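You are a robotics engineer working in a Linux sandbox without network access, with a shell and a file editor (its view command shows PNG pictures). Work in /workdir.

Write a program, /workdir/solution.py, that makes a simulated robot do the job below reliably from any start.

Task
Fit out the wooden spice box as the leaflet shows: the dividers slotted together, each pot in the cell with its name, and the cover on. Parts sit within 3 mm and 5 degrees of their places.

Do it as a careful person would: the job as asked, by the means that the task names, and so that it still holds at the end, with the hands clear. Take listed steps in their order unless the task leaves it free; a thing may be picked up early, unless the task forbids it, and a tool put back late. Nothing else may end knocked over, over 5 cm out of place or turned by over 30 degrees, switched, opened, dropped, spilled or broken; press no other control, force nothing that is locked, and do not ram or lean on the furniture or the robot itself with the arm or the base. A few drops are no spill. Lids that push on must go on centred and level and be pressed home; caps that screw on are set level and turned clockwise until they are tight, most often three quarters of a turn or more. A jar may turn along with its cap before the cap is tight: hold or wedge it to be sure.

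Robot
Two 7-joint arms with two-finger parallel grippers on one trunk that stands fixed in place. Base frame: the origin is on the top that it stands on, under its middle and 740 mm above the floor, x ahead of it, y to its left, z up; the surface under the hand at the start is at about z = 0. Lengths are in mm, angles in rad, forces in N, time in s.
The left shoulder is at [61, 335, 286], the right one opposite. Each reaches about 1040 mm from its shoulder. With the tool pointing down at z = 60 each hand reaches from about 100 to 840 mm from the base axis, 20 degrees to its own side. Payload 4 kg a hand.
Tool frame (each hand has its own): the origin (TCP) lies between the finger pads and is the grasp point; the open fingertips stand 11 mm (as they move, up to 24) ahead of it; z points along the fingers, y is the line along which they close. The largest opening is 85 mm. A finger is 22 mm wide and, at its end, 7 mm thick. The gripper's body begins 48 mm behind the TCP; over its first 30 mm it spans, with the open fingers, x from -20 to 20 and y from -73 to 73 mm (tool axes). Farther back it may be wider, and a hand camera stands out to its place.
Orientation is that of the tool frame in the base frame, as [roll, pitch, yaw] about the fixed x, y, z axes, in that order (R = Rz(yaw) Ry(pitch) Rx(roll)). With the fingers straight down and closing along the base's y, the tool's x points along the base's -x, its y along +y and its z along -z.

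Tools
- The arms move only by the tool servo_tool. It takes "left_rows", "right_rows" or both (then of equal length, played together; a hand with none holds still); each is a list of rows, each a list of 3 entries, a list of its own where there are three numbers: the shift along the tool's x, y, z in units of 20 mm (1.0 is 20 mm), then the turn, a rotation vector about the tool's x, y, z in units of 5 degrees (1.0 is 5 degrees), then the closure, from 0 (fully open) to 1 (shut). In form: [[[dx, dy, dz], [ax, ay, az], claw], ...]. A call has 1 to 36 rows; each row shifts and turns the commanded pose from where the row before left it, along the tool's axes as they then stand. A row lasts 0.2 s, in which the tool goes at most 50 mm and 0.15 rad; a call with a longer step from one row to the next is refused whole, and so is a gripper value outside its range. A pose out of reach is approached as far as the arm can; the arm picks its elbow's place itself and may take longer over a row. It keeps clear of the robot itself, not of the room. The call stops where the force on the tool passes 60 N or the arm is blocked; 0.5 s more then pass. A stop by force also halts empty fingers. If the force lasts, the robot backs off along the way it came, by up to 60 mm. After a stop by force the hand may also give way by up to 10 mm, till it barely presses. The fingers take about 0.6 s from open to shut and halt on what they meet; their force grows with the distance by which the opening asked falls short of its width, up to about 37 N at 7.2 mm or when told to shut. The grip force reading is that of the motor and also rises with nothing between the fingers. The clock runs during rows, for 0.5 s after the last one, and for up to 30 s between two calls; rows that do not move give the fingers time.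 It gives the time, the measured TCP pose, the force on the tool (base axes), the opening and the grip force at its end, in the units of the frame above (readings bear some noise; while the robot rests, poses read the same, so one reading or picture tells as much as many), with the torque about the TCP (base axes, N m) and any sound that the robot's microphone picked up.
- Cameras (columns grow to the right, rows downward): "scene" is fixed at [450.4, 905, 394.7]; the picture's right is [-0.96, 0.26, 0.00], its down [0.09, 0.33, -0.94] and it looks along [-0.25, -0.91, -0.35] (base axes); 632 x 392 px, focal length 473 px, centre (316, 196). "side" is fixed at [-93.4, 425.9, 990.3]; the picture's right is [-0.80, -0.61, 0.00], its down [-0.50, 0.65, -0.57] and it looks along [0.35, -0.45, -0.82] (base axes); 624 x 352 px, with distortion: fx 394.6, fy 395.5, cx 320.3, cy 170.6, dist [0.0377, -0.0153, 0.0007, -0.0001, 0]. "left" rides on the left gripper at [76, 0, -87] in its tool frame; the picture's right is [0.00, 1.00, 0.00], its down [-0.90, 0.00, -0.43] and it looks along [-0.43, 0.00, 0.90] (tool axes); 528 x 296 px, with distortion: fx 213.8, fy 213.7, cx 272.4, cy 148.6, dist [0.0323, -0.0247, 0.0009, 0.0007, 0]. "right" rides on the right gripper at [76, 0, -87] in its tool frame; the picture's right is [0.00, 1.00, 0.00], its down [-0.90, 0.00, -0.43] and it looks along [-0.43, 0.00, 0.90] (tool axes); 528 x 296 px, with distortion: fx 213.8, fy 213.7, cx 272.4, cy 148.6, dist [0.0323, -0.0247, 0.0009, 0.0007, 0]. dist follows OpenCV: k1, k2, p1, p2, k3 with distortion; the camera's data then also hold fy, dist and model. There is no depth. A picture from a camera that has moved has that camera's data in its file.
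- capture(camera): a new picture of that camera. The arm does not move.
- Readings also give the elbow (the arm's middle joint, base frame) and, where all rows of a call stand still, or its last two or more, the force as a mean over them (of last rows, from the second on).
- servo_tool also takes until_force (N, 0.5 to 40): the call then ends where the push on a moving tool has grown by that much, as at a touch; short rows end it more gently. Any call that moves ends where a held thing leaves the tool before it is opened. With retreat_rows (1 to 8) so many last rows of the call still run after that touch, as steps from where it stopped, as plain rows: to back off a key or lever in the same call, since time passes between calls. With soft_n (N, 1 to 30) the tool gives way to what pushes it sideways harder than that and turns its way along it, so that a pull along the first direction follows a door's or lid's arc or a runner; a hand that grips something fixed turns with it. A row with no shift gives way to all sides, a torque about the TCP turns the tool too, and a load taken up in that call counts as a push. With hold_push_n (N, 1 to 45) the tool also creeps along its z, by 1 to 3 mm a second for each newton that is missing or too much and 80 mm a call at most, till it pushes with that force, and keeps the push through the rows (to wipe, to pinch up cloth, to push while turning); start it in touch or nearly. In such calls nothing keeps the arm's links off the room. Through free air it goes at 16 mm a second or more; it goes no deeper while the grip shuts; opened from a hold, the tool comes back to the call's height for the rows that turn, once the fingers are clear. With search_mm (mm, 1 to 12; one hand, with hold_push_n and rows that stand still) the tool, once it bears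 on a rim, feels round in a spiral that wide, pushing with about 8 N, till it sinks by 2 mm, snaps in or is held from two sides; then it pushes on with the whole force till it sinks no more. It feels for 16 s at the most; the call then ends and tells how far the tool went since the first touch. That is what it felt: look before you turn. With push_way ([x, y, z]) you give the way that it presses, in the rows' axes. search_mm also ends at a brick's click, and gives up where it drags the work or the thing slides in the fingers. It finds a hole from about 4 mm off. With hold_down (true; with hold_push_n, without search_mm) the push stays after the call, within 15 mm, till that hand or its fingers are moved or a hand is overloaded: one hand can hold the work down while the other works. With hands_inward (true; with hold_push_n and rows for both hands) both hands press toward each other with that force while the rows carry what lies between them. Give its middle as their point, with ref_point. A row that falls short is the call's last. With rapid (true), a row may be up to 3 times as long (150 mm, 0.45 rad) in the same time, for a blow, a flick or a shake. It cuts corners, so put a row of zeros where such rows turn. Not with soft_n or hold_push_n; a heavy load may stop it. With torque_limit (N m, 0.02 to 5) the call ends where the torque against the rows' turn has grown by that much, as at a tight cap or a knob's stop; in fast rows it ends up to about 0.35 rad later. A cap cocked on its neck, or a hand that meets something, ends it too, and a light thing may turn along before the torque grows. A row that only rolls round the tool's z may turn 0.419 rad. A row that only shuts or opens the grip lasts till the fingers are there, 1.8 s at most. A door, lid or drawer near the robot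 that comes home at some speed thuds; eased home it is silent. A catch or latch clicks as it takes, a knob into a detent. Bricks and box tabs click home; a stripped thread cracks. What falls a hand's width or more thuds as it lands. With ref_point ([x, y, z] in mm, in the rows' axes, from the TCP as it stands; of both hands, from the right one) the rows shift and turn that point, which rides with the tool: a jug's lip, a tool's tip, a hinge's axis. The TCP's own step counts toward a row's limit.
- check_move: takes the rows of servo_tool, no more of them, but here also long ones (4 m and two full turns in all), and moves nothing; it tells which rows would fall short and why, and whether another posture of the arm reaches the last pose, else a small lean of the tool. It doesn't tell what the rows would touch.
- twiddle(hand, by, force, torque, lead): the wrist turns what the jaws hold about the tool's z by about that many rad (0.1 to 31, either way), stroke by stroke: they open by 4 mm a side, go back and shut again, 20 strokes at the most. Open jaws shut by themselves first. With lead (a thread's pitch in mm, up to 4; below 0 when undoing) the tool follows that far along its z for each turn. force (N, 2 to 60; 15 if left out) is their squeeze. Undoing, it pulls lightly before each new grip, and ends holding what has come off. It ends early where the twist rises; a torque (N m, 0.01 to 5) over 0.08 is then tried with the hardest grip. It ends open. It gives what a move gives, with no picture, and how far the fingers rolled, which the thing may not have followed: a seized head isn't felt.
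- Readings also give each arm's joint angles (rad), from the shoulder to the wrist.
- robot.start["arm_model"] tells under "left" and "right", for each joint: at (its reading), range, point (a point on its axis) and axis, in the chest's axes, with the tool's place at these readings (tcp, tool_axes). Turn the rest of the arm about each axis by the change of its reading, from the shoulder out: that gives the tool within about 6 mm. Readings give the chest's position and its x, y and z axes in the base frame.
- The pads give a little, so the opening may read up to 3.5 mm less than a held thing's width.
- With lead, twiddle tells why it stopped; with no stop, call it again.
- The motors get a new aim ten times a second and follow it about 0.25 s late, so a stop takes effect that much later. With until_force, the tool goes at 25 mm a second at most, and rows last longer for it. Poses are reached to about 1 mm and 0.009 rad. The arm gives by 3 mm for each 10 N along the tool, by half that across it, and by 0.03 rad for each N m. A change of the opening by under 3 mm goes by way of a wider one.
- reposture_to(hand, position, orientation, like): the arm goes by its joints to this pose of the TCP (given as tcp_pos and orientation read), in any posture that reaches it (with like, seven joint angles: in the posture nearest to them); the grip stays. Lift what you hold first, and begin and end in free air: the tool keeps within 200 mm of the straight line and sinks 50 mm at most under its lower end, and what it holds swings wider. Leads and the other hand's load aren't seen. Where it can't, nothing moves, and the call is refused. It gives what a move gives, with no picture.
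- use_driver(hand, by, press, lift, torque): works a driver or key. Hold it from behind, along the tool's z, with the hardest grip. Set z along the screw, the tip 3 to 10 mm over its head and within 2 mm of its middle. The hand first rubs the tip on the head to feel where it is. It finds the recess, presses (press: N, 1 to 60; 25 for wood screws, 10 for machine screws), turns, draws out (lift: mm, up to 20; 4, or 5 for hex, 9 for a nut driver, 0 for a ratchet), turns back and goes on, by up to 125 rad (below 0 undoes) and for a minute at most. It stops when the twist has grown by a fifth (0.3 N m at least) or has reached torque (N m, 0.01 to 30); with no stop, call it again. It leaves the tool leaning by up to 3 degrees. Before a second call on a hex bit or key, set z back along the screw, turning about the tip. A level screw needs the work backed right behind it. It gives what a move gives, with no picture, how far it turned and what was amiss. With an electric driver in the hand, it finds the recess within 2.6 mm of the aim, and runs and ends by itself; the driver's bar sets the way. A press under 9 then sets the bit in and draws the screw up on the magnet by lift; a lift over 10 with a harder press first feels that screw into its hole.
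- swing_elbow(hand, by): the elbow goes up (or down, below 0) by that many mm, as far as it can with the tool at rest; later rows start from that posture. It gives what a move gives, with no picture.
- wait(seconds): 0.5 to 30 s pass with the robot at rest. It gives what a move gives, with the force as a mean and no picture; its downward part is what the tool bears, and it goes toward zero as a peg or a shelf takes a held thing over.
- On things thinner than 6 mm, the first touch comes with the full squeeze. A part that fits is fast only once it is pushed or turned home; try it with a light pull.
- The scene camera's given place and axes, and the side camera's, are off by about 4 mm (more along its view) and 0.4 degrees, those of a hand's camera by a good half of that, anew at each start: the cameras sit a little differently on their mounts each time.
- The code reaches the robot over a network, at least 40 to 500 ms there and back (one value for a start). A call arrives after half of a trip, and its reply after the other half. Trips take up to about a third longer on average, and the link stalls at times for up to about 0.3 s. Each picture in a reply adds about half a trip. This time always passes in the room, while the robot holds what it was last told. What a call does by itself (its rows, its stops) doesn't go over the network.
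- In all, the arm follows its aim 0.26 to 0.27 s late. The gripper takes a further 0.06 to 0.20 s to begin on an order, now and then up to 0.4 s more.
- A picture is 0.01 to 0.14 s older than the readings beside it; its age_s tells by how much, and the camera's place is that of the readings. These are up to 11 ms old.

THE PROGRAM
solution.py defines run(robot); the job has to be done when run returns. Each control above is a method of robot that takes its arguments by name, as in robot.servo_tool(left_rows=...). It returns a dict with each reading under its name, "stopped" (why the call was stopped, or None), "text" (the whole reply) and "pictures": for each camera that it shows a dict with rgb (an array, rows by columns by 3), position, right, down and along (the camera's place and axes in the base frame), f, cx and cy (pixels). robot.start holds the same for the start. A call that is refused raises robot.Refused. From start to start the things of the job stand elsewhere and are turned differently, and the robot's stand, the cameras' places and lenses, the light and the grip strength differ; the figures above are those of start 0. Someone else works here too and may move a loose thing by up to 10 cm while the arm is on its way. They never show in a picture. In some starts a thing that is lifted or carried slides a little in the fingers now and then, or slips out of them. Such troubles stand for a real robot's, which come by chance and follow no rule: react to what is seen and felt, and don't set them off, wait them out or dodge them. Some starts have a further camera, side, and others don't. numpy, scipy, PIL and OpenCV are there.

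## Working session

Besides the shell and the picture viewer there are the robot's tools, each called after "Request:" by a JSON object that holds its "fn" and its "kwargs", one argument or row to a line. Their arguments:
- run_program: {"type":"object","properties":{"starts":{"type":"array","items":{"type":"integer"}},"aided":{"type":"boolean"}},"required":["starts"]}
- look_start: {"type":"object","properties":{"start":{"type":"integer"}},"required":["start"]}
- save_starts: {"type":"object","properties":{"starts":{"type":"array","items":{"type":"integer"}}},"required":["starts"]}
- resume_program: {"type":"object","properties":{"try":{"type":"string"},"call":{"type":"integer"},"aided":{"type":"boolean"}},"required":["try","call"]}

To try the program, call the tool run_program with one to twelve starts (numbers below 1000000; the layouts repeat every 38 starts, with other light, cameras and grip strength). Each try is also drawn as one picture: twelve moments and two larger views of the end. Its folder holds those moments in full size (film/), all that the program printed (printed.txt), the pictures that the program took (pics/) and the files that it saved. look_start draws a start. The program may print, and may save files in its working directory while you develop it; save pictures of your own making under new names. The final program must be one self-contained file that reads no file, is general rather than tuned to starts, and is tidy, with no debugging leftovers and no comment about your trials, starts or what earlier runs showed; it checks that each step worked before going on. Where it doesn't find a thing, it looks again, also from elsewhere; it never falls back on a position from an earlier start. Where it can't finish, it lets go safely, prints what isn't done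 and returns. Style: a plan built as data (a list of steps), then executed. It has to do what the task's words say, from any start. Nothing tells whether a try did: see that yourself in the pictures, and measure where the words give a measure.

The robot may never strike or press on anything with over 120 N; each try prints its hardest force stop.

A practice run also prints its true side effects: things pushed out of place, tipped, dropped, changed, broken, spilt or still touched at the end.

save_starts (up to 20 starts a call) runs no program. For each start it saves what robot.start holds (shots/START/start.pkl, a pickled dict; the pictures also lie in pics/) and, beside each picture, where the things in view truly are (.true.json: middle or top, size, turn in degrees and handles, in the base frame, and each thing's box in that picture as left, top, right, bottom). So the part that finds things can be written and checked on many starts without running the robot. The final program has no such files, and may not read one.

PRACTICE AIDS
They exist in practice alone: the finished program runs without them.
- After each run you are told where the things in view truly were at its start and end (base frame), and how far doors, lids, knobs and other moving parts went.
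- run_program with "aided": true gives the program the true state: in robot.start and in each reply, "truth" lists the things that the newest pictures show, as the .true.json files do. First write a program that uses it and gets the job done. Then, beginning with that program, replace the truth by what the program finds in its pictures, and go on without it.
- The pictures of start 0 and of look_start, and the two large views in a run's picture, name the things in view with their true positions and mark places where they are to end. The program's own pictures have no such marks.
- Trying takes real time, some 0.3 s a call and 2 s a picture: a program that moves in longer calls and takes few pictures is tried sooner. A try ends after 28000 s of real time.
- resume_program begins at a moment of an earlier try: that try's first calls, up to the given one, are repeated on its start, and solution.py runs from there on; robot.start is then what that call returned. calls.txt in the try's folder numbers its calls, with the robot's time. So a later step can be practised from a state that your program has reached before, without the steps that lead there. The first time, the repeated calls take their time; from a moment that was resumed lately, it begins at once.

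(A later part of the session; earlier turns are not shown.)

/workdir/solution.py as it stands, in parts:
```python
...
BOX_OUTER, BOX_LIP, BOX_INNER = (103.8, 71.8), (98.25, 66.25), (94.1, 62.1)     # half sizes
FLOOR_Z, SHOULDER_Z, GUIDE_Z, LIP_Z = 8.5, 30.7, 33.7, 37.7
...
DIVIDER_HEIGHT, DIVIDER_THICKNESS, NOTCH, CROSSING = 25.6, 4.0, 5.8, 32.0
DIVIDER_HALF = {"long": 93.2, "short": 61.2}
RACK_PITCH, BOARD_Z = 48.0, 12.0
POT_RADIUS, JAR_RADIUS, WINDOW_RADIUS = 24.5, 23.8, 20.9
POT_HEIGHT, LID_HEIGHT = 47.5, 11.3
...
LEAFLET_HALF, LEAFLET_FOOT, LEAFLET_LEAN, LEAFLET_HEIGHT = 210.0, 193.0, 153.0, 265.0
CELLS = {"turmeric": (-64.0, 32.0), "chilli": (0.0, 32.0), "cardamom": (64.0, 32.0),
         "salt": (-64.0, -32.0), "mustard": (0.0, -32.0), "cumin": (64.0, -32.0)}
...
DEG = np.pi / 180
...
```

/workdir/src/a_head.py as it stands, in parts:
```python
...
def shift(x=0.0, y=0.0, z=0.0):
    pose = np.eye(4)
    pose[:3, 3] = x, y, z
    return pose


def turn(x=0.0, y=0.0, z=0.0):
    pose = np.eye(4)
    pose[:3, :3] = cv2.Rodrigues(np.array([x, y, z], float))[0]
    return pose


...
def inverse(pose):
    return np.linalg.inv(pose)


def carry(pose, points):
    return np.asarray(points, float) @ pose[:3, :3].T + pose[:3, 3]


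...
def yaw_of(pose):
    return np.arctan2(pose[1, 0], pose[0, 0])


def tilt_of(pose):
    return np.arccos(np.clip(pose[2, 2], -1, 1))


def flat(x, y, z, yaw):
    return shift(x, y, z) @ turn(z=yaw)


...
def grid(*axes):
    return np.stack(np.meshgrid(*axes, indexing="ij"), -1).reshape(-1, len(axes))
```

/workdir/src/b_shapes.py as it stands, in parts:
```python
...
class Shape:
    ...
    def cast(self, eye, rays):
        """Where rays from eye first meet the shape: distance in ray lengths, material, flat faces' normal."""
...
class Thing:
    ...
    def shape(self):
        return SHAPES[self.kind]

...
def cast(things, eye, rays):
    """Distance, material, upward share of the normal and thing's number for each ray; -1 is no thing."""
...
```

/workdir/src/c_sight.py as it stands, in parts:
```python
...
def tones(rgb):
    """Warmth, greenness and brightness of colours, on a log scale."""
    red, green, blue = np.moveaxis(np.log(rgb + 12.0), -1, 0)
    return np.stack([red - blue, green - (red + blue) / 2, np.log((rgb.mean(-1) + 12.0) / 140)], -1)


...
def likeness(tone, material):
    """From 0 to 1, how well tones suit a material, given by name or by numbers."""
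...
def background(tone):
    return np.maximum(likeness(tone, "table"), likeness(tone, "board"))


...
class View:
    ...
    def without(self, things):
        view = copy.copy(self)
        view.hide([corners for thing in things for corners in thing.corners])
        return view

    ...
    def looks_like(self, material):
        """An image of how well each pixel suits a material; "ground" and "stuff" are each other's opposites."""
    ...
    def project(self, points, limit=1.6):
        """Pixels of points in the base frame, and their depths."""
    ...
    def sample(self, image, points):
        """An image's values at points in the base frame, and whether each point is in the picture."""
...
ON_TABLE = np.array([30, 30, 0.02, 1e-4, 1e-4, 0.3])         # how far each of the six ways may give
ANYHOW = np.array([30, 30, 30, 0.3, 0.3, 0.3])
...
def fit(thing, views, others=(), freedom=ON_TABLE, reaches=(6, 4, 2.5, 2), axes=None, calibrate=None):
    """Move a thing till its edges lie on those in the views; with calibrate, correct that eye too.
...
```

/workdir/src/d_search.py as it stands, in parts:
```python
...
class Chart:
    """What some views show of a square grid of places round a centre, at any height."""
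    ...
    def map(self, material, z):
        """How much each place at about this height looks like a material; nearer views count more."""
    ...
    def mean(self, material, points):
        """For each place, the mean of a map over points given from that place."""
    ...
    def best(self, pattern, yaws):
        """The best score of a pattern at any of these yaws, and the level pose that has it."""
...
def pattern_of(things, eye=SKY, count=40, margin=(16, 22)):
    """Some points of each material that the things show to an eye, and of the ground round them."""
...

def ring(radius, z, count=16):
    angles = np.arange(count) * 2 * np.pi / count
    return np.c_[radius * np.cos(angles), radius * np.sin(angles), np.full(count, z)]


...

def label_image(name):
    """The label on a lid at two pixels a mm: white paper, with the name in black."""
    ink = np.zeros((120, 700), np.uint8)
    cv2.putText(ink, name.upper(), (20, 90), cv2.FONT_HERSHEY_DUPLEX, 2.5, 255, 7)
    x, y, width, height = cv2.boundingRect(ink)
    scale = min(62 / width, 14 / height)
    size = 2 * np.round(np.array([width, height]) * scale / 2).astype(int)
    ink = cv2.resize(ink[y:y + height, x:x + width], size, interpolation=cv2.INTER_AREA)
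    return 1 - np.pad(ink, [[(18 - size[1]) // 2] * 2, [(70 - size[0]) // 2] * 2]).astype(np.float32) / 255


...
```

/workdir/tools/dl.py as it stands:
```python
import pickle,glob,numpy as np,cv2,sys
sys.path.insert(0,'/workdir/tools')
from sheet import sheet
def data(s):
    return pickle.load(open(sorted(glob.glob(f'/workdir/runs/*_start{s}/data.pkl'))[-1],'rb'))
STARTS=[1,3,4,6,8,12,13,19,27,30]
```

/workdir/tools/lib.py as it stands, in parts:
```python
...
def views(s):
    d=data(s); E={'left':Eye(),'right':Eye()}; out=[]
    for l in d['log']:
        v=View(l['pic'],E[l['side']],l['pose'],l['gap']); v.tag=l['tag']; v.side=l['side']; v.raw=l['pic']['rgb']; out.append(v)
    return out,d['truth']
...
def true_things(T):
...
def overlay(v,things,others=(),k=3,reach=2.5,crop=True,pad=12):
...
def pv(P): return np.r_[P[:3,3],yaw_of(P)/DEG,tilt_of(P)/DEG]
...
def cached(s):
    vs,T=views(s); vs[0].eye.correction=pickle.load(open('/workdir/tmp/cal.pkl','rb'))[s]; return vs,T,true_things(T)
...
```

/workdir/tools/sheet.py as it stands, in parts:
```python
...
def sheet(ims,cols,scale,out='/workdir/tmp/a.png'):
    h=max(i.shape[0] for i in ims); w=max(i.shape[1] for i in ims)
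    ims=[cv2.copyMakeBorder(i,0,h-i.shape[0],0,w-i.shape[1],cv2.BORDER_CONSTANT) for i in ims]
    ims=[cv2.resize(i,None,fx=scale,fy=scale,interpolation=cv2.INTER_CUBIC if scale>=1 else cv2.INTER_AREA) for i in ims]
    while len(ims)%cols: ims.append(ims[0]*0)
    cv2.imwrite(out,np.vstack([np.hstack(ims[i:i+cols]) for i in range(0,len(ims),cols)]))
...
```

```bash
cd /workdir && python3 - <<'E'
s=open('src/d_search.py').read()
a=s.index('def ring('); b=s.index('def label_image')
s=s[:a]+'''def divider_pattern(kind, top):
    half, middle = DIVIDER_HALF[kind], top - DIVIDER_HEIGHT / 2
    along = np.linspace(6 - half, half - 6, 12)
    parts = [("beech", grid(along, [0], [top, middle])), ("ground", grid(along, [-20, 20], [middle]))]
    for end in (-1, 1):
        parts.append(("beech", grid(end * (half - np.array([5, 12])), [0], [top, middle])))
        parts.append(("ground", grid(end * (half + np.array([8, 16])), [0], [top, top - DIVIDER_HEIGHT])))
    return parts


def leaflet_pattern():
    """The foot of the leaflet, in a frame in the middle of its front edge, with y pointing back."""
    along, slope = np.linspace(-200, 200, 15), np.tan(LEAFLET_LEAN)
    parts = [("paper", grid(along, [6], [6 / slope])), ("ground", grid(along, [-10], [0]))]
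    for end in (-1, 1):
        parts.append(("stuff", np.array([(end * x, slope * z, z) for x in (195, 203) for z in (8, 25, 45)])))
        parts.append(("ground", grid(end * np.array([220, 228]), [0, 8, 16], [0])))
    return parts


def back_wall(chart, foot):
    """The direction and distance of the line where the table ends behind the leaflet."""
    ground = cv2.erode((chart.map("ground", 0) > 0.8).astype(np.uint8), np.ones((5, 5), np.uint8))
    places = chart.places[ground > 0]
    places = places[(places - foot[:2, 3]) @ foot[:2, 1] < 330]
    ways = [(foot @ turn(z=angle))[:3, 1] for angle in np.arange(-8, 8.1, 0.5) * DEG]
    way = min(ways, key=lambda way: np.percentile(places @ way[:2], 99.9) - np.mean(places @ way[:2]))
    return way, np.percentile(places @ way[:2], 99.9)


# ---------------------------------------------------------------------------------------------
# Pots, which may stand, lean or lie
# ---------------------------------------------------------------------------------------------
def ring(radius, z, count=16):
    angles = np.arange(count) * 2 * np.pi / count
    return np.c_[radius * np.cos(angles), radius * np.sin(angles), np.full(count, z)]


ANY_POT = [("stuff", np.vstack([ring(8, 30, 4), ring(17, 30, 8)])), ("stuff", ring(12, 42, 8)),
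           ("brass", np.vstack([ring(22, 45), ring(22, 33), ring(12, 45, 8)])),
           ("ground", ring(42, 30)), ("ground", ring(48, 30))]


def pot_places(chart, others):
    """Places that look like a pot and are not taken by other things, the likeliest first."""
    score = chart.score(ANY_POT)
    peaks = (score == maximum_filter(score, int(44 / chart.cell))) & (score > 0.4)
    peaks &= chart.mean("stuff", ring(10, 30)) > 0.6
    places = chart.places[peaks][np.argsort(-score[peaks])]
    for thing in others:
        local = carry(inverse(thing.pose), np.c_[places, np.full(len(places), thing.middle[2])])
        places = places[np.maximum(thing.shape.low - local, local - thing.shape.high).max(-1) > 8]
    return places


def spice_scores(pose, views):
    """For each spice, the share of a pot at this pose that has its colour; glare passes for salt."""
    shares = []
    for view in views:
        points = dict(pattern_of([Thing("salt", pose)], view.origin, count=200)).get("salt", pose[None, :3, 3])
        rgb, seen = view.sample(view.rgb, points)
        if seen.mean() > 0.5:
            shares.append([likeness(tones(rgb[seen]), name).mean() * (0.4 if name == "salt" else 1) for name in CELLS])
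    return dict(zip(CELLS, np.mean(shares or [np.zeros(len(CELLS))], 0)))


def agreement(thing, view, others, centre):
    """Over how many square mm round a point the colours suit a thing that stands as given."""
    points = carry(view.camera, carry(inverse(view.camera), centre) + grid(*[np.arange(-55, 55, 1.5)] * 2, [0]))
    material = cast([thing, *others], view.origin, points - view.origin)[1]
    rgb, seen = view.sample(view.rgb, points)
    tone, material = tones(rgb[seen]), material[seen]
    ground = background(tone)
    return np.where(material == 0, ground, (1 - ground + likeness(tone, material)) / 2).sum() * 1.5 ** 2


def resting(pot, eye, grounds):
    """Poses much like the pot's, along the same line of sight, in which it stands or lies flat."""
    quarters = np.round(tilt_of(pot.pose) / (90 * DEG))
    if abs(tilt_of(pot.pose) - quarters * 90 * DEG) > 12 * DEG:
        return []
    way = np.arctan2(pot.pose[1, 2], pot.pose[0, 2]) if quarters == 1 else yaw_of(pot.pose)
    sight = (pot.middle - eye) / (pot.middle - eye)[2]
    return [flat(*eye + sight * (ground + (POT_RADIUS if quarters == 1 else POT_HEIGHT / 2) - eye[2]), way)
            @ turn(y=quarters * 90 * DEG) @ shift(z=-POT_HEIGHT / 2) for ground in grounds]


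def fit_pot(kind, guesses, view, others, reaches=(7, 5, 3, 2)):
    """The pot that fits a view best from some guessed poses, and the share of its edges that were found."""
    centre = carry(guesses[0], [0, 0, POT_HEIGHT / 2])
    boxed = any(t.kind == "box" and (np.abs(carry(inverse(t.pose), centre))[:2] < BOX_INNER).all() for t in others)
    grounds, found = [FLOOR_Z] if boxed else [0, BOARD_Z], []

    def attempt(pose, freedom, bonus):
        pot = Thing(kind, pose)
        share = fit(pot, [view], others, freedom, reaches)
        found.append((agreement(pot, view, others, centre) + 200 * share + bonus, pot, share))

    for pose in guesses:
        attempt(pose, ANYHOW, 0)
    for start in (Thing(kind, guesses[0]), max(found, key=lambda entry: entry[0])[1]):
        for pose in resting(start, view.origin, grounds):
            attempt(pose, ON_TABLE, 25)
    return max(found, key=lambda entry: entry[0])[1:]


def find_pot(view, place, others, name=None):
    """The pot within a finger's width of a place, and the share of its edges that were found."""
    chart = Chart([view], place, 64, 2.0)
    near = np.linalg.norm(chart.places - place, axis=-1) < 24
    guesses = []
    for tilt, count in ((0, 1), (20, 8), (90, 16), (180, 1)):
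        for way in np.arange(count) * 2 * np.pi / count:
            pose = flat(0, 0, 30, way) @ turn(y=tilt * DEG) @ shift(z=-POT_HEIGHT / 2)
            pattern = pattern_of([Thing("salt", pose)], view.origin - [*place, 0], margin=(3, 7))
            score = near * chart.score([("stuff" if material == "salt" else material, points)
                                        for material, points in pattern])
            guesses.append((score.max(), shift(*chart.places.reshape(-1, 2)[score.argmax()]) @ pose))
    likeliest = sorted(guesses, key=lambda guess: -guess[0])[:4]
    scores = spice_scores(likeliest[0][1], [view])
    return fit_pot(name or max(scores, key=scores.get), [pose for _, pose in guesses[:1] + likeliest], view, others)


'''+s[b:]
open('src/d_search.py','w').write(s)
E
cat > tools/g7.py <<'E'
from lib import *
import time
rng=np.random.default_rng(0); N=0; ims=[]; E=[]
for s in STARTS:
    vs,T,th=cached(s); o=[]
    for n in CELLS:
        t=[x for x in th if x.kind==n][0]; c0=np.array(t.t['centre']); V=[]
        for v in vs:
            d=v.origin-c0; ob=np.degrees(np.arctan2(np.hypot(*d[:2]),d[2]))
            if v.side=='right' and 18<ob<45 and np.linalg.norm(d)<320 and v.sample(v.free,c0+grid([-30,30],[-30,30],[-20,25]))[1].all(): V.append((v,ob))
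        for v,ob in V[:2]:
            N+=1; t0=time.time(); p,q=find_pot(v,c0[:2]+rng.normal(0,7,2),[x for x in th if x.kind in('box','cover')])
            c=p.middle-c0; tl=tilt_of(p.pose)/DEG; E.append(np.r_[c,tl-t.t['tilt'],q])
            sc=spice_scores(p.pose,[v]); s2=spice_scores(p.pose,[v,vs[0],vs[3]]); 
            bad=p.kind!=n or np.abs(c).max()>3 or abs(tl-t.t['tilt'])>4 or q<.5
            if bad or sc[n]<2*sorted(sc.values())[-2]: print(s,n,p.kind,'ob %d q %.2f'%(ob,q),c,'tilt %.0f/%d'%(tl,t.t['tilt']),'BAD'*int(bad),np.array(list(sc.values())),np.array(list(s2.values())))
            if bad: ims.append(overlay(v,[p],k=4,pad=15))
print(N,time.time()-t0,np.median(np.abs(E),0),np.percentile(np.array(E)[:,4],[0,5,20])); sheet(ims[:20],5,.8)
E
cat > tools/g3.py <<'E'
from lib import *
import time
for s in STARTS:
    vs,T=views(s); th=true_things(T); vs=vs[:4]; t0=time.time()
    C=Chart(vs,(450,-40),(520,700),4); out=[]
    q,F=C.best(leaflet_pattern(),np.arange(-165,-14,1.5)*DEG); w,d=back_wall(C,F); out.append('wall %.1f %.0f (%.0f)'%(np.degrees(np.arctan2(w[1],w[0])),d,d-F[:3,3]@w))
    known=[Thing('leaflet',F@turn(x=-LEAFLET_LEAN))]
    for kind in('long','short','short'):
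        C=Chart([v.without(known) for v in vs],(450,-40),(520,700),4)
        q,P=C.best(divider_pattern(kind,37.6),np.arange(0,180,3)*DEG); known.append(Thing(kind,P@shift(z=37.6)))
        t=min([x for x in th if x.kind==kind],key=lambda x:np.linalg.norm(x.pose[:2,3]-P[:2,3]))
        e=pv(inverse(flat(*t.pose[:2,3],0,yaw_of(t.pose)))@P)
        out.append('%s %.2f %4.0f %4.0f %4.0f'%(kind,q,e[0],e[1],e[3]))
    pl=pot_places(C,known+[x for x in th if x.kind in('box','cover')]); pots=np.array([t['centre'][:2] for t in T if ' pot' in t['name']])
    print(s,' | '.join(out),np.linalg.norm(pl[:,None]-pots,axis=-1).min(1).round(),'%.1fs'%(time.time()-t0))
E
cd tools && (python3 g3.py & python3 g7.py > ../tmp/o7.txt; wait; cat ../tmp/o7.txt)
```

```text
1 wall 0.0 750 (192) | long 0.73    2   -1  180 | short 0.81    2   -1 -174 | short 0.78    2   -1 -174 [  4.   3.   1.   4.   3.   2. 380. 355. 340. 363. 373. 689. 330. 317. 814. 397. 440. 537. 827. 181. 314. 274.] 7.3s
3 wall 0.0 654 (212) | long 0.60    2    3  180 | short 0.78    2    3 -174 | short 0.73    2    3  174 [  5.   5.   4.   7.   4.   4. 730. 757. 143. 208. 585. 184. 276. 538. 128.] 6.2s
4 wall 44.0 552 (212) | long 0.81    6   -1  177 | short 0.84    6    1  177 | short 0.84    3   -1  177 [  9.   7.  11.   9.  10.   7. 349. 837. 349. 272. 308. 472. 391. 584.] 6.1s
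6 wall -0.0 754 (200) | long 0.74    6    3  180 | short 0.83    6    3 -174 | short 0.82    6    3 -174 [  4.   5.   4.   2.   7.   7. 326. 400. 417. 343. 565. 727. 631. 677. 398. 609. 362. 430. 225. 644. 412. 465. 296.] 5.4s
8 wall 45.0 496 (206) | long 0.72   -4   -2  179 | short 0.86   -3   -2  179 | short 0.84   -3   -4  179 [  2.   1.   4.   5.  12.   7. 334. 507. 239. 205. 565. 487. 398.] 6.0s
12 wall -0.0 754 (208) | long 0.69    6    3  180 | short 0.82   -2    7 -174 | short 0.79    2    7 -174 [  5.   2.   4.   4.  13.   7. 205. 658. 374. 435. 396. 595. 419. 620. 426. 715. 602. 379. 166. 726. 439. 355. 619. 443. 219.] 5.9s
13 wall -0.0 598 (204) | long 0.63   -1   -1  179 | short 0.75   -4   -1 -175 | short 0.71    2   -1  173 [  4.   8.   2.   3.   2.   4. 106. 555. 703. 170. 517. 322. 128. 306.] 6.4s
19 wall 0.5 604 (209) | long 0.69    8    1  177 | short 0.77    3    1  177 | short 0.63    1   -2  177 [  5.   6.   5.   6.   7.   4. 154. 231. 540. 748. 685. 433. 246. 292.  74. 313. 630.] 6.2s
27 wall -0.0 650 (212) | long 0.63    8   -5 -178 | short 0.78    6   -1  176 | short 0.74    2   -5 -178 [  3.   2.   2.   5.   2.   9. 845. 868.  91. 118. 704. 688. 373. 117. 587. 381.] 6.8s
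30 wall 44.5 503 (204) | long 0.75   -1    3  180 | short 0.81   -1   -0  177 | short 0.81   -1   -0  177 [  2.  19.  11.   5.  11.   6. 402. 299. 415. 271. 378.] 7.5s
1 turmeric turmeric ob 40 q 0.90 [ 0.45  0.63 -0.2 ] tilt 0/0  [0.55 0.   0.   0.04 0.   0.31] [0.44 0.   0.02 0.02 0.   0.2 ]
1 turmeric turmeric ob 44 q 0.87 [ 0.06  1.22 -0.2 ] tilt 0/0  [0.56 0.   0.   0.03 0.   0.33] [0.44 0.   0.02 0.02 0.   0.21]
4 mustard salt ob 23 q 0.53 [-1.46 -0.61 -0.2 ] tilt 0/0 BAD [0.   0.   0.01 0.18 0.19 0.02] [0.   0.01 0.01 0.22 0.27 0.02]
12 mustard mustard ob 30 q 0.77 [ 1.32  5.04 -5.78] tilt 92/90 BAD [0.   0.01 0.   0.07 0.75 0.02] [0.   0.01 0.   0.05 0.72 0.02]
12 mustard mustard ob 35 q 0.97 [ 2.14 -2.44 -6.35] tilt 90/90 BAD [0.   0.01 0.   0.04 0.75 0.04] [0.   0.01 0.   0.04 0.68 0.03]
13 turmeric turmeric ob 29 q 0.35 [ -7.15   5.07 -10.71] tilt 13/0 BAD [0.26 0.   0.06 0.1  0.   0.04] [0.2  0.   0.1  0.05 0.   0.03]
27 mustard salt ob 30 q 0.77 [ 0.53  1.03 -0.2 ] tilt 0/0 BAD [0.   0.   0.   0.27 0.14 0.01] [0.   0.01 0.   0.23 0.3  0.02]
30 mustard salt ob 32 q 0.70 [-0.25  0.29 -0.2 ] tilt 0/0 BAD [0.   0.01 0.   0.22 0.36 0.01] [0.   0.01 0.01 0.16 0.33 0.03]
72 1.3096415996551514 [0.45 0.71 0.2  0.   0.86] [0.35 0.64 0.76]
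```

```bash
cd /workdir && python3 - <<'E'
s=open('src/d_search.py').read()
s=s.replace('''        found.append((agreement(pot, view, others, centre) + 200 * share + bonus, pot, share))
''','''        tilt = tilt_of(pot.pose)
        foot = pot.middle[2] - POT_RADIUS * np.sin(tilt) - POT_HEIGHT / 2 * abs(np.cos(tilt))
        adrift = abs(foot - np.clip(foot, min(grounds), max(grounds)))
        found.append((agreement(pot, view, others, centre) + 200 * share + bonus - 25 * adrift, pot, share))
''').replace('(score > 0.4)','(score > 0.45)')
open('src/d_search.py','w').write(s)
E
cat > tools/g8.py <<'E'
from lib import *
vs,T,th=cached(13); t=[x for x in th if x.kind=='turmeric'][0]; c0=np.array(t.t['centre']); ims=[]
oth=[x for x in th if x.kind in('box','cover')]
for v in vs:
    d=v.origin-c0; ob=np.degrees(np.arctan2(np.hypot(*d[:2]),d[2]))
    if v.side=='right' and ob<45 and np.linalg.norm(d)<320 and v.sample(v.free,c0+grid([-30,30],[-30,30],[-20,25]))[1].all():
        p,q=find_pot(v,c0[:2],oth); a=Thing('turmeric',t.pose.copy()); q2=fit(a,[v],oth)
        print(v.tag,ob,q,p.middle-c0,q2,a.middle-c0,agreement(p,v,oth,c0),agreement(a,v,oth,c0)); ims+=[overlay(v,[p],k=4,pad=15),overlay(v,[a],k=4,pad=15)]
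        uv=v.project(c0[None])[0][0].astype(int)
        ims+=[cv2.resize(np.dstack([v.looks_like(m) for m in('ground','turmeric','brass')])[max(uv[1]-45,0):uv[1]+45,uv[0]-45:uv[0]+45]*255,None,fx=4,fy=4).astype(np.uint8)]
sheet(ims,6,.7)
E
cd tools; python3 g8.py
```

```text
box 42.26846471354259 0.8495575221238938 [ 0.45  1.15 -0.2 ] 0.8495575221238938 [ 0.45  1.17 -0.2 ] 10347.857 10348.979
turmeric pot 29.667744786098176 0.6262626262626263 [ 0.04  0.24 -0.2 ] 0.6336633663366337 [ 0.05  0.22 -0.2 ] 10251.918 10248.802
turmeric pot 29.891128805665765 0.87 [ 0.7   1.59 -0.2 ] 0.87 [ 0.7   1.59 -0.2 ] 10967.361 10967.361
```

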